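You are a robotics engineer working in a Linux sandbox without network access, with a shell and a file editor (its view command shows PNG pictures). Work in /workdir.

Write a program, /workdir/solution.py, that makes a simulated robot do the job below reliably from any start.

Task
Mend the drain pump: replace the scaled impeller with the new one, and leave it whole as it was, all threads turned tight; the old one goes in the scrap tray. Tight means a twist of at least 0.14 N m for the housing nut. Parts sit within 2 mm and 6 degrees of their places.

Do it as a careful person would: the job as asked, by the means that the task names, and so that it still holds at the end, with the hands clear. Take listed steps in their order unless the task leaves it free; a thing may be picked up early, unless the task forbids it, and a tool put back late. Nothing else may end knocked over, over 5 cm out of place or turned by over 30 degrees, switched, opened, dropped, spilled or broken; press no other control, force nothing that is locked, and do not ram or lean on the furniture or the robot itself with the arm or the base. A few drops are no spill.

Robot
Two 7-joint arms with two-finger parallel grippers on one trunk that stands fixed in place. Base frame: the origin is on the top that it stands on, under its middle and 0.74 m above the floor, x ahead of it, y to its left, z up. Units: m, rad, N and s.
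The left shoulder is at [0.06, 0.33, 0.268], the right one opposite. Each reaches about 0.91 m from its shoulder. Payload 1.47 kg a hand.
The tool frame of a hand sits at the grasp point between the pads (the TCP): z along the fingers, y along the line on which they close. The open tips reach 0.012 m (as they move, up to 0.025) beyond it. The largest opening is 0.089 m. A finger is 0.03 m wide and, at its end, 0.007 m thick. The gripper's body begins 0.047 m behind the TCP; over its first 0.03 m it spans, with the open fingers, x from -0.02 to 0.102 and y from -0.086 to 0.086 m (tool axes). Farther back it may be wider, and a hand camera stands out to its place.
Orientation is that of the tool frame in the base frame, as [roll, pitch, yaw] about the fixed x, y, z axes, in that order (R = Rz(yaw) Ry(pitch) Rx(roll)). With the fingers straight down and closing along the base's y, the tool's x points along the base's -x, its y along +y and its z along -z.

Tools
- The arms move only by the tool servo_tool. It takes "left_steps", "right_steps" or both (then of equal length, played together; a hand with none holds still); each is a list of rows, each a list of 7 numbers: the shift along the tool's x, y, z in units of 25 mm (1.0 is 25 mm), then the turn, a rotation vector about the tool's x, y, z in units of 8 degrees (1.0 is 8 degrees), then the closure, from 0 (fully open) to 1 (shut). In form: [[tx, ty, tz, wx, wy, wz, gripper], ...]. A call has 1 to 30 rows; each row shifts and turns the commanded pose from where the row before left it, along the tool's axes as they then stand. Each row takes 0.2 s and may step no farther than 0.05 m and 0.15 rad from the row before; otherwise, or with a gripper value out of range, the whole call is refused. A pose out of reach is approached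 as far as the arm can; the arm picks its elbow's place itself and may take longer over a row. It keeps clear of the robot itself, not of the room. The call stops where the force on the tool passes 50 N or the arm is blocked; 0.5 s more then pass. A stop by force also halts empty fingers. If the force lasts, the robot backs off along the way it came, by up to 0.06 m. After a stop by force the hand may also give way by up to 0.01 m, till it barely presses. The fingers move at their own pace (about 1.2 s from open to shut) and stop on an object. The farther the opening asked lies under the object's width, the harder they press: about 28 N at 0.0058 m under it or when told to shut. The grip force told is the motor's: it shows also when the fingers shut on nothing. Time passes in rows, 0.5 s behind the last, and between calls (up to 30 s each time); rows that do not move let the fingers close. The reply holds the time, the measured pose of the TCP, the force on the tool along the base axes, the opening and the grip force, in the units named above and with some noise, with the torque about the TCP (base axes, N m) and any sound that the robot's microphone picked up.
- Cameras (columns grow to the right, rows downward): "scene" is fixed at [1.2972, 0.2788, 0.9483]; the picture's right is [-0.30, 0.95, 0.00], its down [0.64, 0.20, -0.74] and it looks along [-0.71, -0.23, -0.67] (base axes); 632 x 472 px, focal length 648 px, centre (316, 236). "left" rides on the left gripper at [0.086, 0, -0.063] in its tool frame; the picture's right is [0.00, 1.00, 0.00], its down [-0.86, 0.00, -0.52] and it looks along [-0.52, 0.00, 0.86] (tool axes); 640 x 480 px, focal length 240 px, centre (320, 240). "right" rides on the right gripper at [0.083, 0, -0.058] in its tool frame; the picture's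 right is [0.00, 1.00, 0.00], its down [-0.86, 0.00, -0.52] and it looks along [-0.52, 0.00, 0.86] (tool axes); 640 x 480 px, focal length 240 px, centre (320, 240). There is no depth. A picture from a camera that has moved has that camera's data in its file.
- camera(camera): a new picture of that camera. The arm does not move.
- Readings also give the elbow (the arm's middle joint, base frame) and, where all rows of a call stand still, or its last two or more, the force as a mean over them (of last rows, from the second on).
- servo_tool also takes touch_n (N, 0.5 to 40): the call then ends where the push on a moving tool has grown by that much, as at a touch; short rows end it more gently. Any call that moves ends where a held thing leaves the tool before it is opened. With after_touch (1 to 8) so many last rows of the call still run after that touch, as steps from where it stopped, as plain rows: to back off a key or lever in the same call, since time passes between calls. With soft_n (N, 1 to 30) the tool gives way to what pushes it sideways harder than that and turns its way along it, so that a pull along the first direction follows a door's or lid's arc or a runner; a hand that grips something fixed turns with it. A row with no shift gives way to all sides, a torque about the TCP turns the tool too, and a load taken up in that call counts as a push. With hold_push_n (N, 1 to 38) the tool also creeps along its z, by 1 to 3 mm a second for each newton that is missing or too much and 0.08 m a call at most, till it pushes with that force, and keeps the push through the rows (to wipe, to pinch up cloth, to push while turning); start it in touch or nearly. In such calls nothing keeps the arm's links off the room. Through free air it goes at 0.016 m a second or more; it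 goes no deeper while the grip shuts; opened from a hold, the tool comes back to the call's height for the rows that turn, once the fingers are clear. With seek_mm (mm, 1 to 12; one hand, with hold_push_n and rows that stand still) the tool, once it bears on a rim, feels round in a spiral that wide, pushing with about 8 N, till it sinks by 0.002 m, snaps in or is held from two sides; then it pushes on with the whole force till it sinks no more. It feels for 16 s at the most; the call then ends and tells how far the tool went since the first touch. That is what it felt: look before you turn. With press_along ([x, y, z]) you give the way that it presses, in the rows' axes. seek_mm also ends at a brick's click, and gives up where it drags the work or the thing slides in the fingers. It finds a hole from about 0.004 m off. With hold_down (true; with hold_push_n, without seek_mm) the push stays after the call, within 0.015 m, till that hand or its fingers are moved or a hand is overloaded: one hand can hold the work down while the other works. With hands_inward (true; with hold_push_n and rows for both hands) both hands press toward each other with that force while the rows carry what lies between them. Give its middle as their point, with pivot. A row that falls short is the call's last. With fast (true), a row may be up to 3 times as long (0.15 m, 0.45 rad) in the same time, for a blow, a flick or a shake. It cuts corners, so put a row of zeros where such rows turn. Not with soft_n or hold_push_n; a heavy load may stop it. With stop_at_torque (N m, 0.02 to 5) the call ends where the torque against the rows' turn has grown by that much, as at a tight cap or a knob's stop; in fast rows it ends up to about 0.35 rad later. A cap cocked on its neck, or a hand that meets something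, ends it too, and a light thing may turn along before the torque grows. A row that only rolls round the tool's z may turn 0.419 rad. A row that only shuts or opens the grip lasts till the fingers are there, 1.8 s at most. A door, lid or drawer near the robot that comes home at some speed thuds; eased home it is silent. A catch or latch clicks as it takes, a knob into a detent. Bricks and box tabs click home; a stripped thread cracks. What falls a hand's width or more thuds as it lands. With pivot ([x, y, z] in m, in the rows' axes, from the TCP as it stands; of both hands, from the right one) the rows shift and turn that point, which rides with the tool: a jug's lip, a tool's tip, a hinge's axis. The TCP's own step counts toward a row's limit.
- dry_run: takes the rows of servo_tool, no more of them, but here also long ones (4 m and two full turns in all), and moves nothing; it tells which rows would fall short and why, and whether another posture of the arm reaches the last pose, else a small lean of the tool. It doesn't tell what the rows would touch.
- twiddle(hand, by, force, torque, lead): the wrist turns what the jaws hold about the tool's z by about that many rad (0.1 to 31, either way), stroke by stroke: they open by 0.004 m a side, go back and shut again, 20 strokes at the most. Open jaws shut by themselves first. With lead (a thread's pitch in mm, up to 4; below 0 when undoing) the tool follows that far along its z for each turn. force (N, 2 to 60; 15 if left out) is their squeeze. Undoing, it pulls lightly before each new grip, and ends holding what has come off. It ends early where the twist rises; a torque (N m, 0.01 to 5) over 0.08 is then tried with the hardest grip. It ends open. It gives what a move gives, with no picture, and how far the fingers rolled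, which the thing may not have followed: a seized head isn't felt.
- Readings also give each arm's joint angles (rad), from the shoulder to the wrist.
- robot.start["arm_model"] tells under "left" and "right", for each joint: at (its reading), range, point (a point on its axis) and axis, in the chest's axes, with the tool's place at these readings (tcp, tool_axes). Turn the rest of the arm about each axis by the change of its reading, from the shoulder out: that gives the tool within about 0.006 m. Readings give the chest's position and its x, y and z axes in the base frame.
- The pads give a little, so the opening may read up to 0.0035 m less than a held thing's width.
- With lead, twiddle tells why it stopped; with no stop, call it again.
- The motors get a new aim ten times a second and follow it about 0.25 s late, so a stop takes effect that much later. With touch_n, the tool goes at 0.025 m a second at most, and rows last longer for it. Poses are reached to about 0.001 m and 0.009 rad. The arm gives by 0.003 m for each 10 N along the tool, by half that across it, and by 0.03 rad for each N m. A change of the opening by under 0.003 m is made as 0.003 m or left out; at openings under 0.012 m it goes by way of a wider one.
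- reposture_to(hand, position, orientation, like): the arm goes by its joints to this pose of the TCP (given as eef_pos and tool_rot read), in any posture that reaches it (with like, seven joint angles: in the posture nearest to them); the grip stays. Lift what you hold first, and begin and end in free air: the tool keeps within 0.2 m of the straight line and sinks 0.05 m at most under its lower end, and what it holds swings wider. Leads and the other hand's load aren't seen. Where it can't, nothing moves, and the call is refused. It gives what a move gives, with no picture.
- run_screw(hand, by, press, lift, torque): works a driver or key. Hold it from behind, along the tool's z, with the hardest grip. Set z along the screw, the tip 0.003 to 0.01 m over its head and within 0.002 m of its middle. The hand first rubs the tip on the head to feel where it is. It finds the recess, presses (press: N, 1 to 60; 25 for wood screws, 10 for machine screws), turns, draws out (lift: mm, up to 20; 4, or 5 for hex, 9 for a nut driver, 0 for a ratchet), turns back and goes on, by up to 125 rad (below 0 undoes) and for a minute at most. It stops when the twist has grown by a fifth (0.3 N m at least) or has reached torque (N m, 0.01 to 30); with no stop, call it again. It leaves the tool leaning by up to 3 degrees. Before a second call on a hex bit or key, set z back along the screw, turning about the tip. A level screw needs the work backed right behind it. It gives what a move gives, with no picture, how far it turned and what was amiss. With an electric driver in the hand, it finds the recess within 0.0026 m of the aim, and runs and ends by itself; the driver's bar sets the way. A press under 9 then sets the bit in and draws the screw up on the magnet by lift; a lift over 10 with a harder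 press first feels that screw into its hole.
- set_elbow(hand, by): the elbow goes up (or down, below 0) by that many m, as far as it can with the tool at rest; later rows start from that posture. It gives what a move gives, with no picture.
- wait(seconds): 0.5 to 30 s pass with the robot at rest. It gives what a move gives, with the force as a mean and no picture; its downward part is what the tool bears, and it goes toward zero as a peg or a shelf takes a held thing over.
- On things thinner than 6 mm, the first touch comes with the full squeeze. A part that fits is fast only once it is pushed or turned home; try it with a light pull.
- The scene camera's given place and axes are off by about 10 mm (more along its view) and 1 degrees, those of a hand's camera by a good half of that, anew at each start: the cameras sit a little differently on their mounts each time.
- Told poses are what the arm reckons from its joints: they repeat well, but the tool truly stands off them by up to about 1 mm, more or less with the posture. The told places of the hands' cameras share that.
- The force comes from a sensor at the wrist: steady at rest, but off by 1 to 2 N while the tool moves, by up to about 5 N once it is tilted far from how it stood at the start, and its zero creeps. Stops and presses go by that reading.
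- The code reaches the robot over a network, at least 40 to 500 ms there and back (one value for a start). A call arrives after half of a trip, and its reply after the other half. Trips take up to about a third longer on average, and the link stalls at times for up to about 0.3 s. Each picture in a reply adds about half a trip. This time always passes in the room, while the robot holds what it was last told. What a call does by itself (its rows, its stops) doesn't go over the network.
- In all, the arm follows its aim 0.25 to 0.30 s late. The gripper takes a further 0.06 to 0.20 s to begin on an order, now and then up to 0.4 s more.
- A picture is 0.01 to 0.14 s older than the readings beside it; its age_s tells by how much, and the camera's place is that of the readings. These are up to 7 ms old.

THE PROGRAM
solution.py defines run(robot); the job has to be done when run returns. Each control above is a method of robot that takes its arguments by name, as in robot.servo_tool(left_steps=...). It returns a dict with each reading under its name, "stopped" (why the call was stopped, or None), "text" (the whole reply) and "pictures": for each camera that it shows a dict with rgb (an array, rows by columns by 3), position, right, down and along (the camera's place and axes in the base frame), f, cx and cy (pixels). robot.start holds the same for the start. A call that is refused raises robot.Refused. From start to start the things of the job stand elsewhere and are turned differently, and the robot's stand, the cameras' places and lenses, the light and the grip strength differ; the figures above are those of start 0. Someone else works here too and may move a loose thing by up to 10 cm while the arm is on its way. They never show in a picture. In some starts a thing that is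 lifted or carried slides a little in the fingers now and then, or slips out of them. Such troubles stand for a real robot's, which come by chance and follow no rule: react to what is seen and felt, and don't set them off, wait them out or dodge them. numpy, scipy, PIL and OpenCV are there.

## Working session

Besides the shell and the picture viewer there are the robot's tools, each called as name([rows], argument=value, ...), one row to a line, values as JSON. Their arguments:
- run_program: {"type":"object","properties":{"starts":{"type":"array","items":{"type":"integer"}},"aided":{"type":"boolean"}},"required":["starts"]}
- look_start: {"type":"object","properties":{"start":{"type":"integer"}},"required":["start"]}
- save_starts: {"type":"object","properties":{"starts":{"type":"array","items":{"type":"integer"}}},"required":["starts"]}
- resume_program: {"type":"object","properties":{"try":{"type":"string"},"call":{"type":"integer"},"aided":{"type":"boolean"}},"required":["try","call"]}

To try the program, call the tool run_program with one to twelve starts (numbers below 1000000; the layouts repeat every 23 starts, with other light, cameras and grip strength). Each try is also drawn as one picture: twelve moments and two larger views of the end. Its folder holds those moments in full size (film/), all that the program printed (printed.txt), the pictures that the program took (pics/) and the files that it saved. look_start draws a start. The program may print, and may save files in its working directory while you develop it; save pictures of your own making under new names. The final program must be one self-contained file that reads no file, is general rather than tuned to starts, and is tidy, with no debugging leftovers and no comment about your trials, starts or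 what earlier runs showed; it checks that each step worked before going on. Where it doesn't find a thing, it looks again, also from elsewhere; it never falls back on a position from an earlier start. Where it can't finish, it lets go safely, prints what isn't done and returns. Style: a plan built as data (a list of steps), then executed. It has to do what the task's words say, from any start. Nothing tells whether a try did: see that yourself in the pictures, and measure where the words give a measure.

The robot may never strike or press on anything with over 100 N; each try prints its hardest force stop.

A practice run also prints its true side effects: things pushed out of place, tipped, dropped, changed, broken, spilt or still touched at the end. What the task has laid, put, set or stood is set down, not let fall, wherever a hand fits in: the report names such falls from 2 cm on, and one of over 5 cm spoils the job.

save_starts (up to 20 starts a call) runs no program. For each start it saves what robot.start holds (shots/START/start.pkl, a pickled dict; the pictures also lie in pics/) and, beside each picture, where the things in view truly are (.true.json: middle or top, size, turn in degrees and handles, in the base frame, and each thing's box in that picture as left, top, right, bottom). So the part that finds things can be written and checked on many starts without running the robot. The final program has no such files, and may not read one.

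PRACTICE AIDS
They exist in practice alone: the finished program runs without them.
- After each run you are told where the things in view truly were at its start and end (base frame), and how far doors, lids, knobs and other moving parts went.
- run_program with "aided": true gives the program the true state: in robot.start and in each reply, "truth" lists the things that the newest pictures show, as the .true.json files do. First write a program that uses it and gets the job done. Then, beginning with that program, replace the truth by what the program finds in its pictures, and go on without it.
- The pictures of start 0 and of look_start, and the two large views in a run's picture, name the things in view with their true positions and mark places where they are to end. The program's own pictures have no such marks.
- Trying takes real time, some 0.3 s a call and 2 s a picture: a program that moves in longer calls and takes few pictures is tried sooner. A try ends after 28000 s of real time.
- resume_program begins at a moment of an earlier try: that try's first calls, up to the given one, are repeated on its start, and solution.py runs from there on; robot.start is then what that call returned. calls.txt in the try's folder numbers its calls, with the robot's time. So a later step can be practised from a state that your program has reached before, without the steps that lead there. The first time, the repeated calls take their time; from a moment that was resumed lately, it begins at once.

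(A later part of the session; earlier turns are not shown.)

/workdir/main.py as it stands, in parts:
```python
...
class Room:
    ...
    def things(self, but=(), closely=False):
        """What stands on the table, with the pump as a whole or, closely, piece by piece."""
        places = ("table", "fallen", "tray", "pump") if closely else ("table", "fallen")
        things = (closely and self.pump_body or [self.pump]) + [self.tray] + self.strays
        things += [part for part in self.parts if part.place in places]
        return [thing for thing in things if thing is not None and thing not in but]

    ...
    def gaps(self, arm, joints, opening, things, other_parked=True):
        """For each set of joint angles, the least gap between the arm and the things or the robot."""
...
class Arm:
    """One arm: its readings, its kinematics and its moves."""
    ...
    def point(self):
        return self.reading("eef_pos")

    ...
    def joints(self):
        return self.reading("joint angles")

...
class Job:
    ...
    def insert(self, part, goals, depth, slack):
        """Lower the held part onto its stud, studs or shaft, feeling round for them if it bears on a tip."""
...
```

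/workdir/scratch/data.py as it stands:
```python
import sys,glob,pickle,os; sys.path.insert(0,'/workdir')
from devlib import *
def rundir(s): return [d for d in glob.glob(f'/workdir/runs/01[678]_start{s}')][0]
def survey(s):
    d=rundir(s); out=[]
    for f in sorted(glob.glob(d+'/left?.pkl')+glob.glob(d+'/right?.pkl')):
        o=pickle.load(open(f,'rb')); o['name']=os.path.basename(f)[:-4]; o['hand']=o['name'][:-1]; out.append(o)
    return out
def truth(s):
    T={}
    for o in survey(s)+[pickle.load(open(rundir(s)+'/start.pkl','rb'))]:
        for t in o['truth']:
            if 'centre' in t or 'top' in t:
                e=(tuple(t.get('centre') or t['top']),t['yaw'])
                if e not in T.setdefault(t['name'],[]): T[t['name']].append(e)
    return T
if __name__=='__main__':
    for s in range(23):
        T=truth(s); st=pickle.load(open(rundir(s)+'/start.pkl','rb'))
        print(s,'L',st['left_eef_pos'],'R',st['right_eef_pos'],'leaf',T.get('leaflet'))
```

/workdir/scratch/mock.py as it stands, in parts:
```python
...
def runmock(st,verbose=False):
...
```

```bash
cd /workdir; sed -n 341,700p src/d_job.py; cat harness.py probes.py
```

```text
        self.grasp(arm, part, arm.travel(grips, HOVER), (0.013, opening - 0.006))
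        self.lift(arm, part)
        self.lay_down(arm, self.worker)

    def recover(self, part):
        """Get a part that has gone astray to stand on the table again."""
        for _ in range(6):
            if part.place == "lost":
                self.search(part)
            if part.place != "fallen":
                return
            self.rescue(part)
        raise Trouble(f"the {part.name} does not stand up")

    def take(self, arm, part):
        """Get a part upright into an arm's jaws, by way of a free spot where it cannot be had so."""
        for holder in self.arms:
            hold = holder.hold
            if hold and not (holder is arm and hold.part is part and hold.exact and abs(hold.axis[0]) < 0.05):
                self.lay_down(holder, arm)
        self.recover(part)
        if part.place != "hand" and not self.grips(arm, part):
            options = [(each, self.grips(each, part, tilts=ANY_TILT)) for each in (arm, self.room.other(arm))]
            options = [(each, grips) for each, grips in options if grips]
            if options:
                helper, grips = min(options, key=lambda option: round(abs(tilt_of(option[1][0].axes)), 2))
                self.pick(helper, part, grips)
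                self.lay_down(helper, arm)
            elif part.place == "table":
                part.place = "fallen"
                self.rescue(part)
                self.recover(part)
        if part.place != "hand":
            grips = self.grips(arm, part)
            if not grips:
                raise Trouble(f"the {part.name} is out of reach")
            self.pick(arm, part, grips)

    def free_spots(self, part, takers):
        """Bare spots, the open ones near a part's home first, where all the takers have room to grip it."""
        inland = self.room.inland()
        space = ndimage.distance_transform_edt((self.room.table > 1.5) | (inland == 0)) * CELL
        for thing in self.room.things():
            space = np.minimum(space, distance_map(thing.foot) - thing.radius)
        needed = max(part.drums[0][0] + 0.008, 0.033)
        cost = distance_map(part.home) + 0.1 * ramp(space, needed + 0.012, needed) + 0.3 * ramp(GRID[..., 0], 0.1, -0.05)
        cost += 0.15 * ramp(inland, 0.18, 0.05) + 0.2 * ramp(inland, 0.06, 0.04)
        for kind, kept in self.kept_free.items():
            cost += 2.0 * (kind is not part.kind) * (distance_map(kept.foot) < kept.radius + needed)
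        free = (space > needed) & (inland > 0.04) & (np.indices(space.shape) % 3 == 0).all(0)
        offered, headroom = [], self.room.clearance(GRID[free] + 0.15 * UP, [arm.base for arm in self.arms])
        for spot in GRID[free][np.argsort(cost[free] + 0.3 * ramp(headroom, 0.2, 0.06))]:
            in_range = all(0.2 < apart(spot, arm.base.foot) < 0.66 and abs(arm.bearing(spot)) < 2.0 for arm in takers)
            if in_range and all(apart(spot, other) > 0.03 for other in offered):
                choices = ({round(yaw_of(grip.axes), 2) for grip in self.grips(arm, part, spot, YAWS[::2])}
                           for arm in takers)
                if all(len(yaws) >= 5 for yaws in choices):
                    offered.append(spot)
                    yield spot

    def placings(self, arm, spot, yaws, tilt=None):
        """The postures, best first, in which the held part comes to rest on a spot, as upright as can be."""
        hold, poses = arm.hold, []
        for yaw in yaws:
            axes = pointing_down(yaw, righting(hold.axis)[0] if tilt is None else tilt)
            foot, axis = axes @ hold.foot, axes @ hold.axis
            bottom = min(lowest(foot, axis, hold.part.drums), FINGERTIP * axes[2, 2] - FINGER_WIDTH / 2 * abs(axes[2, 0]))
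            poses.append((spot - at_height(foot, bottom), axes, 0.0))
        things = self.room.things(but=[self.room.pump]) if spot[2] > 0.03 else self.room.things() + self.room.pump_body
        return arm.postures(poses, hold.width + 0.012, things)

    def can_be_stood(self, part, spot, axis):
        """True if a part that is let go on a spot with its axis so stands, or topples so that it can be stood up."""
        if axis[2] > np.cos(np.radians(part.kind.steady + 5)):
            return True
        axis = leaning(azimuth(axis), np.radians(part.kind.rests[1]))
        lying = replace(part, foot=spot - lowest(spot, axis, part.drums) * UP, axis=axis)
        return self.rescue_grips(lying, rescue_ways(lying)[:1], [0.008]) is not None

    def lay_down(self, arm, *takers):
        """Set what an arm holds on a free spot, from where it and the takers can pick it up."""
        hold, part = arm.hold, arm.hold.part
        choices = (righting(hold.axis)[0], True), (0.0, True), (0.0, False)
        for (tilt, choosy), spot in product(choices, islice(self.free_spots(part, {arm, *takers}), 12)):
            yaws = [yaw for yaw in YAWS if not choosy or self.can_be_stood(part, spot, pointing_down(yaw, tilt) @ hold.axis)]
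            goals = yaws and self.placings(arm, spot, yaws, tilt)
            if goals:
                break
        else:
            raise Trouble(f"there is no free spot for the {part.name}")
        if self.lower(arm, self.carry(arm, goals, LOW)) > 0.011:
            self.room.strays.append(Thing("something", spot, ((0.03, 0.0, 0.03),)))
            raise Trouble(f"something is in the way under the {part.name}")
        self.let_go(arm, "table", 0.0)

    def carry(self, arm, goals, back):
        """Bring the held part to some way before one of the postures; gives that posture's point."""
        self.use(arm)
        return (next((goal for goal in goals[:8] if arm.skim(goal, back)), None) or arm.travel(goals, back)).point

    def lower(self, arm, point, gently=0.012, beyond=0.007):
        """Come down until the held part touches something; gives how far above the point that was."""
        rows = arm.line(point + gently * UP, pace=0.005)
        rows += [arm.row(shift=-0.0012 * UP @ arm.aim[1])] * round((gently + beyond) / 0.0012)
        arm.play(rows + arm.still(), touch_n=3.5)
        return arm.point[2] - point[2]

    def let_go(self, arm, place, level):
        """Open the jaws and back off; look whether the part has stayed as it was set."""
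        hold, part = arm.hold, arm.hold.part
        part.foot, part.axis = at_height(arm.point + arm.axes @ hold.foot, level), UP
        part.yaw, part.place = yaw_of(arm.axes) + hold.yaw, place if hold.exact else "lost"
        self.room.fit_pump()
        arm.release()
        arm.back(HOVER)
        if not hold.exact:
            return
        view = arm.look()
        if self.sighting([view], part, part.middle).match(part.foot, UP) < 0.4 and not self.locate(view, part, 0.003):
            part.place = "lost"
            raise Trouble(f"the {part.name} has not stayed where it was set")

    def insert(self, part, goals, depth, slack):
        """Lower the held part onto its stud, studs or shaft, feeling round for them if it bears on a tip."""
        arm = self.worker
        point = self.carry(arm, goals, depth + OVER_GUIDE)
        self.lower(arm, point, depth + 0.005, 0.005)
        for turn in (0.0, 0.03, -0.06) if part.kind is HOUSING else (0.0,):
            if arm.point[2] > point[2] + slack:
                if turn:
                    arm.play(arm.roll(turn) + arm.still())
                arm.play(arm.still(), hold_push_n=8, seek_mm=4)
        if not -0.004 < arm.point[2] - point[2] < slack:
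            arm.move(at_height(arm.point, max(point[2] + depth, arm.point[2]) + OVER_GUIDE))
            self.lay_down(arm)
            raise Trouble(f"the {part.name} did not go on")

    # the steps

    def lay_aside(self, part):
        if part.place != "table":
            self.take(self.worker, part)
            self.lay_down(self.worker)

    def tray_spot(self, arm, part):
        """A spot on the tray's floor where an arm can lay a part, and the tool's tilt for it; or None."""
        middle = at_height(self.room.tray.foot, TRAY_FLOOR)
        outward = unit((middle - arm.base.foot) * (1, 1, 0))
        for tilt, shift in product(ANY_TILT, (0.0, 0.01, -0.01)):
            if self.grips(arm, part, middle + shift * outward, YAWS, [tilt]):
                return middle + shift * outward, tilt
        return None

    def lies_in_tray(self, part):
        """Look for the tray; true if a part lies on its floor."""
        self.find_tray()
        return self.room.floor_under(part.middle) > 0 and lowest(part.foot, part.axis, part.drums) < TRAY_FLOOR + 0.006

    def scrap(self, part):
        if part.place == "lost":
            self.search(part)
        if part.place != "hand" and self.lies_in_tray(part):
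            part.place = "tray"
            return
        arm = next((arm for arm in self.hands if self.tray_spot(arm, part)), None)
        if arm is None:
            raise Trouble("the scrap tray is out of reach")
        self.take(arm, part)
        spot, tilt = self.tray_spot(arm, part) or (at_height(self.room.tray.foot, TRAY_FLOOR), 0.0)
        if self.lower(arm, self.carry(arm, self.placings(arm, spot, YAWS, tilt), TRAY_SIZE[2] + 0.005)) > 0.011:
            self.lay_down(arm)
            raise Trouble(f"something is in the way under the {part.name}")
        self.let_go(arm, "tray", TRAY_FLOOR)
        if not self.lies_in_tray(part):
            part.place = "lost"
            raise Trouble("the scrap tray is not where it was")

    def seat(self, part):
        """Lower the new impeller onto its shaft, or the housing onto its studs."""
        arm = self.worker
        self.take(arm, part)
        turns = np.arange(6) * np.pi / 3 if part.kind is IMPELLER else np.zeros(1)
        goals = self.placings(arm, part.home, part.home_yaw + turns - arm.hold.yaw)
        if not goals:
            self.lay_down(arm)
            raise Trouble(f"the {part.name} cannot be seated as it is held")
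        self.insert(part, goals, part.kind.guide - part.kind.seat, 0.002)
        self.let_go(arm, "pump", part.kind.seat)
        self.kept_free.pop(part.kind, None)

    def turning_place(self, nut):
        posture, span = self.worker.turning_room(nut.home + (NUT.pinch + FINGERTIP) * UP)
        if posture is None:
            raise Trouble(f"there is no room to turn the {nut.name}")
        return posture, span

    def regrip(self, nut, posture, roll):
        """With open jaws round a nut on its stud, roll to so far from a posture; then shut them."""
        arm = self.worker
        yaw = yaw_of(posture.axes)
        rows = arm.jaws(NUT.opening) + arm.line(posture.point, pointing_down(yaw_of(arm.aim[1])))
        arm.play(rows + arm.roll(roll - wrap(yaw_of(arm.aim[1]) - yaw)) + [arm.row()])
        rest = arm.twist
        arm.play(arm.jaws(0.0))
        if abs(arm.width - NUT.neck) > 0.0035:
            raise Trouble(f"the {nut.name} is not between the fingers")
        return rest

    def reach_nut(self, nut, posture):
        arm = self.use(self.worker)
        arm.play(arm.jaws(NUT.opening))
        arm.travel([posture], 0.035)
        if arm.move(posture.point, touch_n=6):
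            raise Trouble(f"the fingers met something on their way down to the {nut.name}")

    def stroke(self, nut, angle, pace=ROLL_ROW, **guards):
        """Turn the gripped nut, leading it along its thread. True where a guard ended the turn."""
        arm = self.worker
        wrist, yaw = arm.joints[6], yaw_of(arm.axes)
        lead = [arm.row(shift=(0, 0, -angle * PITCH / (2 * np.pi)))]
        stopped = arm.play(lead + arm.roll(angle, pace) + arm.still(), **guards)
        roughly = arm.side * (wrist - arm.joints[6])
        nut.turned += roughly + wrap(yaw_of(arm.axes) - yaw - roughly)
        return stopped

    def unscrew(self, nut):
        if nut.place != "pump":
            return
        arm = self.worker
        posture, span = self.turning_place(nut)
        self.reach_nut(nut, posture)
        for _ in range(int(1.6 * THREAD_TURN / (2 * span)) + 1):
            self.regrip(nut, posture, -span)
            self.stroke(nut, 2 * span)
            if nut.turned > THREAD_TURN - 2 and not arm.shift(0.005 * UP, pace=0.0008, touch_n=4):
                nut.foot = nut.home + (THREAD_LENGTH + 0.005) * UP
                self.lift(arm, nut)
                return
        raise Trouble(f"the {nut.name} does not come off")

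    def start_nut(self, nut, posture, span):
        """Set a nut on its stud, down to where the thread begins, and turn it in."""
        arm = self.worker
        self.take(arm, nut)
        start = nut.home + THREAD_LENGTH * UP
        goal = replace(posture, point=start - posture.axes @ arm.hold.foot)
        self.insert(nut, [goal], NUT.guide - start[2], 0.003)
        arm.hold, nut.place, nut.foot, nut.turned = None, "pump", nut.home, THREAD_TURN
        self.stroke(nut, -span)

    def tighten(self, nut, posture):
        """Turn a nut on in small steps until it is tight; gives the greatest twist that it took."""
        rest, twist = self.regrip(nut, posture, 0.4), 0.0
        for step in range(16):
            self.stroke(nut, -0.05)
            twist = max(twist, self.worker.twist - rest)
            if twist > TIGHT + 0.03 or (step > 5 and twist < 0.04):
                break
        return twist

    def screw_on(self, nut):
        posture, span = self.turning_place(nut)
        if nut.place == "pump":
            self.reach_nut(nut, posture)
        else:
            self.start_nut(nut, posture, span)
        wanted = TIGHT + 0.03
        for _ in range(int(1.6 * THREAD_TURN / (2 * span)) + 5):
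            self.regrip(nut, posture, span)
            if nut.turned > 5:
                stopped = self.stroke(nut, -min(2 * span, nut.turned - 3), stop_at_torque=0.12)
            else:
                stopped = self.stroke(nut, -2 * span, 0.1, stop_at_torque=0.08)
            if stopped:
                twist = self.tighten(nut, posture)
                if twist > wanted:
                    self.worker.release()
                    self.worker.shift(0.04 * UP)
                    return
                if twist > TIGHT:
                    wanted = max(wanted - 0.01, TIGHT + 0.01)
        raise Trouble(f"the {nut.name} does not come tight")

    def withdraw(self):
        for arm in self.arms:
            arm.park()

    # when a step goes wrong

    def attempt(self, step, *arguments):
        """Run a step, again after trouble. True once it has worked."""
        for arm in self.arms:
            arm.tried.clear()
        for tries in range(ATTEMPTS):
            try:
                for arm in self.arms if tries else ():
                    arm.back_out()
                step(self, *arguments)
                return True
            except Trouble as trouble:
                print(f"  {trouble}")
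            except DeadEnd as end:
                print(f"  {end}")
                break
        return False

    def give_up(self):
        for arm in self.arms:
            arm.back_out()
            if arm.hold:
                self.lay_down(arm)
        self.withdraw()


NUTS = ("first nut", "second nut", "third nut")
PLAN = [
    ("survey the table", Job.survey),
    ("measure the pump", Job.measure),
    *[step for nut in NUTS for step in ((f"unscrew the {nut}", Job.unscrew, nut),
                                        (f"lay the {nut} aside", Job.lay_aside, nut))],
    ("lift the housing off and lay it aside", Job.lay_aside, "housing"),
    ("put the scaled impeller in the scrap tray", Job.scrap, "scaled impeller"),
    ("set the new impeller on the shaft", Job.seat, "new impeller"),
    ("set the housing on the studs", Job.seat, "housing"),
    *[(f"screw the {nut} on tight", Job.screw_on, nut) for nut in NUTS],
    ("take the hands away", Job.withdraw),
]


def run(robot):
    job = Job(robot)
    for done, (title, step, *names) in enumerate(PLAN):
        print(title)
        if not job.attempt(step, *(job.parts[name] for name in names)):
            job.attempt(Job.give_up)
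            print("Not done: " + "; ".join(title for title, *_ in PLAN[done:]))
            return
    print("The pump is mended.")
"""development harness: records calls, compares locators with the truth, replays a recording"""
import sys,os,pickle,time,traceback,builtins,importlib.util
import numpy as np
np.set_printoptions(precision=4,suppress=True,linewidth=250)
def load(path):
    out=[]
    with open(path,'rb') as f:
        while True:
            try: out.append(pickle.load(f))
            except EOFError: return out
class Done(Exception): pass
class Rec:
    class Refused(Exception): pass
    def __init__(s,robot,replay=None,upto=0,out='.'):
        s.robot=robot; s.old=replay; s.upto=upto; s.n=0; s.k=0; s.job=None
        s.start=replay[0] if replay else robot.start; s.last=s.start; s.truth=s.start.get('truth'); s.title=''
        s.f=open(out+'/log.pkl','wb') if robot else None; s.txt=open(out+'/log.txt','w',buffering=1)
        s.dump(s.start); s.meddle=None
    def dump(s,x):
        if s.f: pickle.dump(x,s.f); s.f.flush()
    def note(s,*a): s.txt.write(' '.join(map(str,a))+'\n')
    def __getattr__(s,tool):
        def call(**kw):
            s.k+=1
            if s.old and s.n<s.upto:
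                if s.k>=len(s.old): raise Done()
                t,k,o=s.old[s.k]
                if t!=tool: s.note('REPLAY MISMATCH',s.k,t,tool); raise Done('mismatch at %d: %s vs %s'%(s.n,t,tool))
            elif s.robot is None: raise Done()
            else:
                try: o=s.meddle(tool,kw) if s.meddle else getattr(s.robot,tool)(**kw)
                except s.robot.Refused as e: o=str(e)
            s.dump((tool,kw,o))
            if isinstance(o,str): s.note('REFUSED',tool,{k:np.round(v,3).tolist() for k,v in kw.items() if k in('position','like')},o); raise s.Refused(o)
            s.n+=1
            if 'left_eef_pos' in o: s.last=o
            if o.get('truth') is not None: s.truth=o['truth']
            s.line(tool,kw,o); return o
        return call
    def line(s,tool,kw,o):
        if tool=='camera': s.note(s.n,'camera',kw['camera']); return
        h=kw.get('hand') or ('left' if 'left_steps' in kw else 'right'); rows=kw.get(h+'_steps')
        g={k:v for k,v in kw.items() if k in('touch_n','stop_at_torque','hold_push_n','seek_mm')}
        if 'seek_mm' in kw: s.note('  SEEK',[l for l in o['text'].split('\n') if not l.startswith(('left_','right_','chest','time'))])
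        d=''
        if rows: r=np.array(rows); d=f"{len(rows)}r dz{r[:,2].sum()*25:.1f} roll{np.radians(r[:,5].sum()*8):.2f} g{r[-1,6]:.2f}"
        elif 'like' in kw: d='like'+str(np.round(kw['like'],2).tolist())
        ex={k:v for k,v in o.items() if not k.startswith(('left','right','chest','stop')) and k not in('text','truth','pictures','time_s','stopped')}
        s.note(s.n,f"t{o['time_s']:.0f}",h[0],tool[:5],d,g or '','p',o[h+'_eef_pos'],'q',np.round(o[h+'_joint angles'],2).tolist(),'F',o[h+'_contact_force'],'Tz',o[h+'_torque'][2],'w',o[h+'_gripper_width'],o[h+'_finger_force'],(o['stopped'] or '').split('; the comm')[0].replace('stopped in ','!').replace(f' ({h} hand)','')[:70],ex or '',s.held(h))
    def true(s,name,near):
        key={'housing':'pump housing'}.get(name,'housing nut' if 'nut' in name else name); c=[]
        for t in s.truth or []:
            if t['name']==key and 'centre' in t:
                yaw=np.radians(t['yaw']); p=np.array(t['centre'],float)
                if key=='pump housing': yaw-=np.pi/2; p[:2]-=0.006*np.array([np.cos(yaw),np.sin(yaw)])
                p[2]-={'pump housing':.025,'housing nut':.0145}.get(key,.013)
                c.append((p,yaw,t['tilt']))
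        return min(c,key=lambda x:np.linalg.norm(x[0]-near)) if c else None
    def held(s,h):
        if not s.job: return ''
        a=s.job.arms[h=='right']
        if not a.hold: return ''
        from scipy.spatial.transform import Rotation
        p=np.array(s.last[h+'_eef_pos']); R=Rotation.from_euler('xyz',s.last[h+'_tool_rot']).as_matrix()
        t=s.true(a.hold.part.name,p)
        if t is None: return ''
        h=a.hold.part.kind.height/2; return f"HELD {np.round((R.T@(t[0]+[0,0,h]-p)-a.hold.foot-h*a.hold.axis)*1e3,1).tolist()} tilt {t[2]}"
def drive(robot,assist=False,replay=None,upto=0,out='.',hook=None):
    spec=importlib.util.spec_from_file_location('main','/workdir/main.py'); M=importlib.util.module_from_spec(spec); sys.modules['main']=M; spec.loader.exec_module(M)
    if robot: open(out+'/main_used.py','w').write(open('/workdir/main.py').read())
    r=Rec(robot,load(replay) if replay else None,upto,out)
    init=M.Job.__init__
    def i2(self,rb): init(self,rb); r.job=self
    M.Job.__init__=i2
    def pr(*a):
        t=' '.join(map(str,a)); r.note('##',t)
        if t.startswith(' ') or t[0].isupper(): builtins.print(f"[{r.n} t{r.last['time_s']:.0f} {r.title}]",t)
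        else: r.title=t
    M.print=pr
    loc=M.Job.locate
    def l2(self,view,part,reach,yaw=None):
        foot=part.foot.copy(); ok=loc(self,view,part,reach,yaw); f=(part.foot,part.yaw) if ok else None; t=r.true(part.name,foot)
        if t is None: r.note('  LOC',part.name,reach,f); return ok
        per={'housing':2*np.pi,'new impeller':np.pi/3}.get(part.name)
        inside=M.apart(t[0],foot)<reach
        e=None if f is None else (np.round((f[0]-t[0])*1e3,1).tolist(),round(float(np.degrees(M.wrap(f[1]-t[1],per))),1) if per else '')
        bad=(f is None and inside) or (f is not None and (M.apart(f[0],t[0])>(0.005 if 'scaled' in part.name else 0.002) or (part.name=='housing' and abs(e[1])>1.5)))
        r.note('  LOC',part.name,part.place,reach,'err',e,'off',np.round((t[0]-foot)*1e3,1).tolist(),'tilt',t[2],'MISS' if bad else '')
        return ok
    M.Job.locate=l2
    mt=M.Sighting.match
    def m2(self,*a): v=mt(self,*a); r.note('  MATCH %.2f'%v,self.kind.radius,self.near); return v
    M.Sighting.match=m2
    ins=M.Job.inspect
    def n2(self,part,guess):
        ok=ins(self,part,guess); t=r.true(part.name,guess); mid=t and t[0]+part.kind.height/2*M.UP
        if ok: M.print('  ~found',part.name,part.place,'lean %.0f'%np.degrees(part.lean),'true',t and t[2],'at',((part.middle-self.room.pump.foot)*1e3).round().astype(int).tolist(),'err',t and ((part.middle-mid)*1e3).round(1).tolist())
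        else: M.print('  ~not at',guess.round(3),'true',t and (mid,t[2]))
        return ok
    M.Job.inspect=n2
    sk=M.Arm.skim
    def s2(self,*a): v=sk(self,*a); r.note('  SKIM',v); return v
    M.Arm.skim=s2
    cal=M.calibrate
    def c2(*a):
        f=cal(*a); t=r.true('housing',a[1]); r.note('  CAL',f,t); return f
    M.calibrate=c2
    if hook: hook(M,r)
    t0=time.process_time()
    try: M.run(r)
    except Done as e: builtins.print('replay ended',e)
    except Exception: builtins.print(traceback.format_exc()[-1500:]); r.note(traceback.format_exc())
    builtins.print('end t',r.last['time_s'],'calls',r.n,'cpu',round(time.process_time()-t0))
    return M,r

import numpy as np
def slips(chance=0.4,most=6,only=''):
  def hook(M,r):
    rng=np.random.default_rng(); st=dict(hold=None,at=None,n=0,way=0.0)
    def meddle(tool,kw):
        call=getattr(r.robot,tool)
        if tool=='camera' or not r.job: return call(**kw)
        h=kw.get('hand') or ('left' if 'left_steps' in kw else 'right'); arm=r.job.arms[h=='right']
        if not arm.hold or 'hold_push_n' in kw: return call(**kw)
        if arm.hold is not st['hold']:
            go=rng.random()<chance*(1 if arm.hold.exact else 0.3) and st['n']<most and only in arm.hold.part.name
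            st.update(hold=arm.hold,way=0.0,at=rng.uniform(0.02,0.24) if go else None)
        if st['at'] is None or kw.get('touch_n')==3.5: return call(**kw)
        p0=arm.point
        if tool=='servo_tool':
            rows=kw[h+'_steps']; way=st['way']+np.cumsum(np.linalg.norm(np.array(rows)[:,:3],axis=1))*0.025; st['way']=way[-1]
            if way[-1]<st['at']: return call(**kw)
            kw={**kw,h+'_steps':rows[:int(np.argmax(way>=st['at']))+1]}; o=call(**kw)
        else:
            o=call(**kw); st['way']+=np.linalg.norm(np.array(o[h+'_eef_pos'])-p0)
            if st['way']<st['at']: return o
        st['n']+=1; st['at']=None
        r.robot.servo_tool(**{h+'_steps':[[0]*6+[float(1-(arm.hold.width+0.006)/M.WIDEST)]]+[[0]*6+[float(1-(arm.hold.width+0.006)/M.WIDEST)]]*2})
        o=dict(r.robot.servo_tool(**{h+'_steps':[[0]*6+[float(1-(arm.hold.width+0.006)/M.WIDEST)]]})); o['stopped']='the held thing left the tool'; r.n+=2
        arm.opening=arm.hold.width+0.006
        M.print('  ~DROP',arm.hold.part.name,((np.array(o[h+'_eef_pos'])+arm.axes@arm.hold.foot-r.job.room.pump.foot)*1e3).round().astype(int).tolist())
        return o
    r.meddle=meddle
  return hook
```

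```bash
cd /workdir; cat scratch/mock.py; cat scratch/mockall.sh; cat scratch/ed.py; cat scratch/lg.sh; ls runs | tail -5; ls runs/$(ls runs | tail -1) | head -20
```

```text
"""kinematic mock: checks the planning on all layouts"""
import types,sys,time,pickle,copy; sys.path.insert(0,'/workdir'); sys.path.insert(0,'/workdir/scratch')
import main; from main import *
import data
np.set_printoptions(precision=3,suppress=True,linewidth=200)
class Fake:
    class Refused(Exception): pass
    def __init__(s,st):
        s.start=pickle.load(open(data.rundir(st)+'/start.pkl','rb')); s.r={k:v for k,v in s.start.items() if k not in('pictures',)}
        s.neck=0; s.t=0; s.mingap=(1,''); s.log=[]; s.calls=0
    def bind(s,job): s.job=job; s.arms={a.name:a for a in job.arms}
    def setq(s,h,q):
        a=s.arms[h]; _,_,p,ax=a.forward(q[None]); s.r=dict(s.r)
        s.r[h+'_joint angles']=q.tolist(); s.r[h+'_eef_pos']=p[0].tolist(); s.r[h+'_tool_rot']=Rotation.from_matrix(ax[0]).as_euler('xyz').tolist()
        if s.job.room.leaflet is not None:
            c,r=a.balls(q[None],a.opening); g=(leaflet_gap(c,s.job.room.leaflet)-r).min()
            if g<s.mingap[0]: s.mingap=(g,h,q)
    def reposture_to(s,hand,position,orientation,like):
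        s.calls+=1; s.t+=3; s.setq(hand,np.array(like)); s.r['stopped']=None; return s.r
    def servo_tool(s,left_steps=None,right_steps=None,**g):
        h='left' if left_steps else 'right'; rows=left_steps or right_steps; a=s.arms[h]; s.calls+=1
        q=np.array(s.r[h+'_joint angles']); _,_,p,ax=a.forward(q[None]); p,ax=p[0],ax[0]
        assert len(rows)<=30
        s.t+=0.9
        for r in rows:
            d=np.array(r[:3])*0.025; w=np.radians(np.array(r[3:6])*8); s.t+=max(0.2,np.linalg.norm(d)/0.025 if 'touch_n' in g else 0)
            assert np.linalg.norm(d)<=0.05 and (np.linalg.norm(w)<=0.15 or (np.abs(r[:5]).max()==0 and abs(w[2])<=0.419)),r
            assert 0<=r[6]<=1
            p=p+ax@d; ax=ax@Rotation.from_rotvec(w).as_matrix()
            if np.abs(r[:6]).max()>0:
                q0=q; q,ok=a.inverse(p[None],ax[None],q[None]); q=q[0]
                if not ok[0] and (abs(q[6])>3.05 or np.linalg.norm(a.forward(q[None])[2][0]-p)>0.002) or abs(q[6]-q0[6])>1: print('   !! row not reached',h,q,p)
                s.setq(h,q)
        s.r=dict(s.r); w=(1-rows[-1][6])*WIDEST
        if w<0.001: w=s.neck
        s.r[h+'_gripper_width']=w; s.r['stopped']=None
        if 'stop_at_torque' in g and s.nut.turned<4.5: s.r['stopped']='torque'
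        s.r[h+'_torque']=[0,0,0.2 if w==s.neck else 0]
        return s.r
    def camera(s,camera): s.t+=0.5; return {'pictures':{camera:None}}
def runmock(st,verbose=False):
    f=Fake(st); job=Job(f); f.bind(job); T=data.truth(st)
    views=[View(o['pic'],np.zeros(6)) for o in data.survey(st)]
    Arm.look=lambda self: (f.camera(self.name),types.SimpleNamespace(yaw=yaw_of(self.axes)))[1]
    rv=Job.read_views
    def read(self): self.views=views; return rv(self)
    job.read_views=lambda: read(job)
    (c,yaw),=T['pump housing'][:1]; yaw=np.radians(yaw-90); mid=at_height(c,0)-0.006*heading(yaw)
    main.calibrate=lambda *a:(np.zeros(6),mid,yaw)
    main.housing_tint=lambda *a:0
    job.locate=lambda *a:True; job.sighting=lambda *a:types.SimpleNamespace(match=lambda *a:1)
    main.locate_tray=lambda v,a:(at_height(T['scrap tray'][0][0],0),np.radians(T['scrap tray'][0][1]))
    main.locate_scaled=lambda v,a:(1,0)
    def lower(arm,point,*a): arm.move(point); return 0
    job.lower=lower
    out=[]
    pk=Job.pick; sd=Job.let_go; sk=Job.carry
    def pick(arm,part,grips): grip=grips[0]; f.neck=part.kind.neck; out.append(f"{arm.name[0]}^{part.name[:3]}"+(f"t{np.degrees(tilt_of(grip.axes)):.0f}" if abs(tilt_of(grip.axes))>.05 else '')+(f"s{grip.joints[2]:.1f}" if grip.joints[2] else '')); pk(job,arm,part,grips)
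    def setd(arm,foot,grips,place): grip=grips[0]; out.append(f"{arm.name[0]}v{place[:2]}{foot[:2].round(2)}"+(f"t{np.degrees(tilt_of(grip.axes)):.0f}" if abs(tilt_of(grip.axes))>.05 else '')); sd(job,arm,foot,grips,place)
    def setd(arm,place,level): out.append(f"{arm.name[0]}v{place[:2]}{arm.point[:2].round(2) if place!='pump' else ''}"+(f"t{np.degrees(tilt_of(arm.axes)):.0f}" if abs(tilt_of(arm.axes))>.05 else '')); sd(job,arm,place,level)
    def carry(arm,goals,back):
        job.use(arm); g=next((g for g in goals[:8] if arm.skim(g,back)),None); out.append('~' if g else '/'); return (g or arm.travel(goals,back)).point
    job.pick=pick; job.let_go=setd; job.carry=carry
    t0=time.time(); ok=True
    for title,step,*names in PLAN:
        parts=[job.parts[n] for n in names]
        if parts: f.neck=parts[0].kind.neck; f.nut=parts[0]
        if verbose: print(title,round(f.t),round(time.time()-t0,1))
        if not job.attempt(step,*parts): print('FAILED',title); ok=False; break
    spans=[round(job.turning_place(job.parts[n])[1],1) for n in NUTS] if ok else 0
    print(st,job.worker and job.worker.name,[round(float(job.room.clearance(a.pivots[1],[])),2) for a in job.arms],'spans',spans,len(job.parts['housing'].grip_yaws),'t',round(f.t),'calls',f.calls,'cpu',round(time.time()-t0),'leafgap',round(f.mingap[0],3),' '.join(out))
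if __name__=='__main__':
    for st in sys.argv[1:]:
        try: runmock(int(st),len(sys.argv)==2)
        except Exception as e:
            if len(sys.argv)==2: raise
            print(st,'EXC',repr(e))
cd /workdir
(timeout 560 python3 scratch/mock.py 0 1 2 3 4 5 6 7 8 9 10 11 > scratch/m1.txt 2>&1 & timeout 560 python3 scratch/mock.py 12 13 14 15 16 17 18 19 20 21 22 > scratch/m2.txt 2>&1; wait); cat scratch/m1.txt scratch/m2.txt | grep -v '^    \|\^^' | uniq -c | cut -c6-${1:-330}
def edit(path,*pairs):
    path='/workdir/'+path; s=open(path).read()
    for p in pairs:
        if len(p)==2:
            assert p[0] in s,p[0]; s=s.replace(*p)
        else:
            i=s.index(p[0]); j=s.index(p[1],i); s=s[:i]+p[2]+s[j:]
    open(path,'w').write(s)
#!/bin/sh
# lg.sh run from to
sed -E "s/\{.(left|right) joints allow[^}]*\}//; s/\{'touch_n': ([0-9.]+)\}/T\1/; s/\{'stop_at_torque': ([0-9.]+)\}/Q\1/; s/, /,/g; s/stopped because //" runs/$1/log.txt | awk -v a=$2 -v b=$3 '{ if ($1 ~ /^[0-9]+$/) n=$1; if (n>=a && n<=b) print }' | cut -c1-${4:-230}
030_start211
030_start215
030_start216
030_start219
030_start220
calls.txt
film
film.png
log.pkl
log.txt
main_used.py
pics
printed.txt
solution.py
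```

```bash
cd /workdir; cat > scratch/mocks.py <<'E'
import sys; sys.path.insert(0,'/workdir/scratch')
import mock; from mock import *
sk=Arm.skim; log=[]
fo=Arm.follow
def f2(self,points,axes):
    j=fo(self,points,axes); self._j=j; self._p=points; return j
Arm.follow=f2
def s2(self,goal,back):
    q0=self.joints; v=sk(self,goal,back)
    if v: log.clear(); return v
    j=self._j
    if j is None: log.append(f"  nofollow q0{q0.round(1)} goal{goal.joints.round(1)}")
    else:
        g=self.room.gaps(self,j,self.opening,self.room.things(closely=True))
        log.append(f"  sw {q0[2]:.2f}->{j[-1,2]:.2f} goal {goal.joints[2]:.1f} gap {g.min():.3f} at {g.argmin()}/{len(g)} q7 {q0[6]:.1f}->{goal.joints[6]:.1f}")
    return v
Arm.skim=s2
tr=Arm.travel
def t2(self,goals,back=0.0):
    if self.hold and log:
        print('  *',self.hold.part.name,self.point.round(2),'->',goals[0].point.round(2),len(goals)); print('\n'.join(log[:4])); log.clear()
    return tr(self,goals,back)
Arm.travel=t2
for st in sys.argv[1:]: runmock(int(st))
E
(timeout 560 python3 scratch/mocks.py 1 3 4 6 > /tmp/a.txt 2>&1 & timeout 560 python3 scratch/mocks.py 8 9 16 20 > /tmp/b.txt 2>&1; wait); cat /tmp/a.txt /tmp/b.txt | cut -c1-330
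```

```text
  * scaled impeller [0.3  0.25 0.06] -> [0.14 0.54 0.04] 22
  nofollow q0[ 0.3 -0.4 -0.   3.  -0.   0.5  0.1] goal[-0.5 -0.7 -1.   3.  -0.9  0.7  0.2]
  nofollow q0[ 0.3 -0.4 -0.   3.  -0.   0.5  0.1] goal[-0.5 -0.7 -1.   3.  -0.9  0.7 -0.1]
  nofollow q0[ 0.3 -0.4 -0.   3.  -0.   0.5  0.1] goal[-0.5 -0.7 -1.   3.  -0.9  0.7  0.4]
  nofollow q0[ 0.3 -0.4 -0.   3.  -0.   0.5  0.1] goal[-0.5 -0.7 -1.   3.  -0.9  0.7 -0.4]
  * second nut [0.32 0.19 0.07] -> [0.19 0.25 0.12] 1
  sw 0.00->0.03 goal -1.0 gap 0.010 at 19/31 q7 0.9->0.8
1 right [0.2, 0.32] spans [0.6, 1.8, 2.4] 2 t 1148 calls 506 cpu 13 leafgap 0.077 ~ rvta[ 0.24 -0.06] ~ rvta[0.32 0.19] ~ rvta[ 0.23 -0.12] r^hou ~ rvta[0.26 0.06] r^sca ~ rvta[0.3  0.25] l^sca / lvtr[0.14 0.54] r^new ~ rvpu r^hou ~ rvpu r^fir ~ r^sec / r^thi ~
  * first nut [0.02 0.15 0.13] -> [ 0.16 -0.12  0.04] 22
  sw 0.23->-0.18 goal -1.0 gap -0.008 at 13/41 q7 -2.4->-2.0
  sw 0.23->-0.21 goal -1.0 gap -0.005 at 11/39 q7 -2.4->-2.2
  sw 0.23->-0.15 goal -1.0 gap -0.010 at 14/43 q7 -2.4->-1.7
  sw 0.23->-0.12 goal -1.0 gap -0.011 at 16/45 q7 -2.4->-1.4
  * scaled impeller [0.21 0.14 0.06] -> [0.05 0.53 0.05] 22
  nofollow q0[ 0.5 -0.5  0.5  3.   0.4  0.6  0.4] goal[-1.7 -0.4  0.   3.   0.   0.7  0.1]
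  nofollow q0[ 0.5 -0.5  0.5  3.   0.4  0.6  0.4] goal[-1.7 -0.5  0.   3.   0.1  0.7  0.3]
  nofollow q0[ 0.5 -0.5  0.5  3.   0.4  0.6  0.4] goal[-2.1 -0.5  0.5  3.   0.4  0.8  0.1]
  nofollow q0[ 0.5 -0.5  0.5  3.   0.4  0.6  0.4] goal[-2.  -0.5  0.5  3.   0.4  0.8 -0.1]
  * first nut [ 0.16 -0.12  0.07] -> [0.02 0.16 0.12] 1
  sw -0.93->-0.79 goal 0.0 gap 0.009 at 21/40 q7 0.8->0.0
3 right [0.27, 0.28] spans [2.4, 0.4, 2.4] 3 t 1274 calls 594 cpu 16 leafgap 0.079 / rvta[ 0.16 -0.12] ~ rvta[0.21 0.21] ~ rvta[ 0.21 -0.09] r^hou ~ rvta[0.17 0.02] r^sca ~ rvta[0.21 0.14] l^scas0.5 / lvtr[0.05 0.53]t-10 l^new ~ lvta[0.21 0.14] r^new ~ rvpu r^hou ~ rvpu r^firs-1.0 / r^sec ~ r^thi ~
  * third nut [ 0.09 -0.19  0.13] -> [-0.01  0.12  0.04] 15
  sw -0.14->-0.20 goal -1.0 gap -0.000 at 32/49 q7 2.7->1.9
  sw -0.14->-0.50 goal -1.0 gap -0.055 at 57/81 q7 2.7->-2.0
  sw -0.14->-0.48 goal -1.0 gap -0.055 at 57/79 q7 2.7->-1.7
  sw -0.14->-0.19 goal -1.0 gap -0.000 at 30/46 q7 2.7->2.2
  * new impeller [ 0.13 -0.56  0.06] -> [ 0.21 -0.15  0.04] 15
  nofollow q0[-1.3 -0.5  0.   3.   0.   0.6  0. ] goal[ 1.6 -0.6 -1.   3.  -0.9  0.6  1.2]
  nofollow q0[-1.3 -0.5  0.   3.   0.   0.6  0. ] goal[ 1.6 -0.6 -1.   3.  -0.9  0.6  1.5]
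  nofollow q0[-1.3 -0.5  0.   3.   0.   0.6  0. ] goal[ 1.6 -0.6 -1.   3.  -0.9  0.6  1.7]
  nofollow q0[-1.3 -0.5  0.   3.   0.   0.6  0. ] goal[ 1.6 -0.6 -1.   3.  -0.9  0.6  0.9]
  * first nut [ 0.2  -0.22  0.07] -> [ 0.02 -0.14  0.12] 1
  sw -0.00->0.23 goal 0.0 gap -0.009 at 14/21 q7 0.6->0.0
  * third nut [-0.01  0.12  0.07] -> [ 0.09 -0.19  0.12] 1
  sw -0.93->-0.46 goal 0.0 gap -0.055 at 22/72 q7 -1.9->1.6
4 left [0.29, 0.26] spans [2.4, 2.4, 1.1] 3 t 986 calls 398 cpu 18 leafgap 0.048 ~ lvta[ 0.2  -0.22] ~ lvta[ 0.21 -0.28] / lvta[-0.01  0.12] l^hou ~ lvta[ 0.18 -0.03] l^sca ~ lvtr[0.13 0.11] r^new / rvta[ 0.21 -0.15] l^new ~ lvpu l^hou ~ lvpu l^fir / l^sec ~ l^this-1.0 /
  * scaled impeller [0.17 0.15 0.13] -> [0.04 0.17 0.04] 33
  sw -0.00->0.25 goal 0.0 gap -0.003 at 9/18 q7 0.3->-1.0
  sw -0.00->0.22 goal 0.0 gap -0.005 at 9/16 q7 0.3->-0.7
  sw -0.00->0.27 goal 0.0 gap -0.000 at 9/20 q7 0.3->-1.3
  sw -0.00->0.25 goal 0.5 gap -0.005 at 12/23 q7 0.3->-0.8
6 right [0.22, 0.32] spans [2.4, 2.4, 2.4] 3 t 897 calls 338 cpu 12 leafgap 0.041 ~ rvta[ 0.23 -0.1 ] ~ rvta[0.32 0.14] ~ rvta[ 0.17 -0.11] r^hou ~ rvta[0.26 0.01] r^sca / rvtr[0.04 0.17] l^new ~ lvta[0.29 0.21] r^new ~ rvpu r^hou ~ rvpu r^fir ~ r^sec ~ r^thi ~
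  * new impeller [0.01 0.51 0.06] -> [0.26 0.19 0.04] 37
  nofollow q0[-1.1 -0.8 -0.9  3.  -0.8  1.1  0.3] goal[ 0.6 -0.2  0.   2.9  0.2  0.6  0.4]
  nofollow q0[-1.1 -0.8 -0.9  3.  -0.8  1.1  0.3] goal[ 0.6 -0.2  0.   2.9  0.1  0.7  0.2]
  nofollow q0[-1.1 -0.8 -0.9  3.  -0.8  1.1  0.3] goal[ 0.5 -0.3  0.   2.9  0.2  0.6  0.6]
  nofollow q0[-1.1 -0.8 -0.9  3.  -0.8  1.1  0.3] goal[ 1.  -0.3 -0.5  2.9 -0.1  0.7  0.4]
  * third nut [0.22 0.26 0.07] -> [0.11 0.19 0.12] 1
  sw 0.00->-0.22 goal -1.0 gap 0.003 at 23/38 q7 0.2->1.4
8 right [0.32, 0.32] spans [2.4, 2.4, 1.3] 3 t 968 calls 384 cpu 12 leafgap 0.029 ~ rvta[0.27 0.28] ~ rvta[ 0.3  -0.18] ~ rvta[0.22 0.26] r^hou ~ rvta[0.28 0.03] r^sca ~ rvtr[ 0.2  -0.11] l^newt-10s-1.0 / lvta[0.26 0.19]t-10 r^new ~ rvpu r^hou ~ rvpu r^fir ~ r^sec ~ r^thi /
  * first nut [0.07 0.1  0.13] -> [ 0.15 -0.12  0.04] 22
  sw 0.05->-0.25 goal -1.0 gap 0.009 at 17/35 q7 -2.4->-2.2
  sw 0.05->-0.21 goal -1.0 gap 0.009 at 8/37 q7 -2.4->-1.9
  sw 0.05->-0.28 goal -1.0 gap 0.009 at 6/34 q7 -2.4->-2.4
  sw 0.05->-0.17 goal -1.0 gap 0.009 at 10/40 q7 -2.4->-1.7
  * scaled impeller [0.12 0.11 0.13] -> [0.19 0.46 0.05] 4
  nofollow q0[ 1.3 -0.8  0.   3.   0.   0.9  0.5] goal[-0.  -0.8 -1.   3.  -0.8  1.   0.5]
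  nofollow q0[ 1.3 -0.8  0.   3.   0.   0.9  0.5] goal[-0.1 -0.8 -1.   3.  -0.8  0.9  0.7]
  nofollow q0[ 1.3 -0.8  0.   3.   0.   0.9  0.5] goal[ 0.  -0.8 -1.   3.  -0.8  1.   0.4]
  nofollow q0[ 1.3 -0.8  0.   3.   0.   0.9  0.5] goal[ 0.1 -0.8 -1.   3.  -0.9  1.   0.2]
  * first nut [ 0.15 -0.12  0.07] -> [0.07 0.1  0.12] 1
  sw -0.93->-0.75 goal 0.0 gap 0.009 at 33/38 q7 -0.6->0.0
9 right [0.25, 0.32] spans [2.4, 2.4, 2.4] 3 t 932 calls 354 cpu 15 leafgap 0.102 / rvta[ 0.15 -0.12] ~ rvta[0.21 0.22] ~ rvta[0.27 0.08] r^hou ~ rvta[ 0.23 -0.05] l^sca / lvtr[0.19 0.46]t-10 l^newt-10 ~ lvta[0.26 0.14]t-10 r^new ~ rvpu r^hou ~ rvpu r^firs-1.0 / r^sec ~ r^thi ~
  * scaled impeller [ 0.17 -0.14  0.13] -> [0.05 0.14 0.05] 2
  sw 0.00->0.04 goal -1.0 gap 0.001 at 38/48 q7 -0.5->-0.2
  sw 0.00->-0.01 goal -1.0 gap 0.010 at 44/51 q7 -0.5->0.9
16 left [0.31, 0.26] spans [2.4, 2.4, 2.4] 3 t 895 calls 341 cpu 11 leafgap 0.078 ~ lvta[0.23 0.1 ] ~ lvta[ 0.32 -0.1 ] ~ lvta[ 0.26 -0.27] l^hou ~ lvta[ 0.26 -0.  ] l^sca / lvtr[0.05 0.14]t-10 r^newt-10 ~ rvta[ 0.3 -0.2]t-10 l^new ~ lvpu l^hou ~ lvpu l^fir ~ l^sec ~ l^thi ~
  * first nut [0.12 0.05 0.13] -> [ 0.14 -0.11  0.04] 16
  sw -0.14->-0.31 goal -1.0 gap 0.010 at 0/29 q7 -2.4->-2.4
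  sw -0.14->-0.28 goal -1.0 gap 0.010 at 0/31 q7 -2.4->-2.1
  sw -0.14->-0.24 goal -1.0 gap 0.010 at 0/33 q7 -2.4->-1.9
  nofollow q0[ 1.6 -0.1 -0.1  2.5 -0.   0.8 -2.4] goal[ 2.  -0.6 -1.   3.  -0.9  0.7 -2.6]
  * first nut [ 0.14 -0.11  0.07] -> [0.12 0.06 0.12] 1
  sw -0.94->-1.28 goal 0.0 gap 0.010 at 43/44 q7 1.4->0.0
20 right [0.25, 0.28] spans [2.4, 2.4, 2.4] 2 t 848 calls 321 cpu 13 leafgap 0.125 / rvta[ 0.14 -0.11] ~ rvta[0.32 0.09] ~ rvta[0.32 0.01] r^hou ~ rvta[ 0.24 -0.09] r^sca ~ rvtr[0.21 0.31]t-10 r^news-1.0 ~ rvpu r^hou ~ rvpu r^firs-1.0 / r^sec ~ r^thi ~
```

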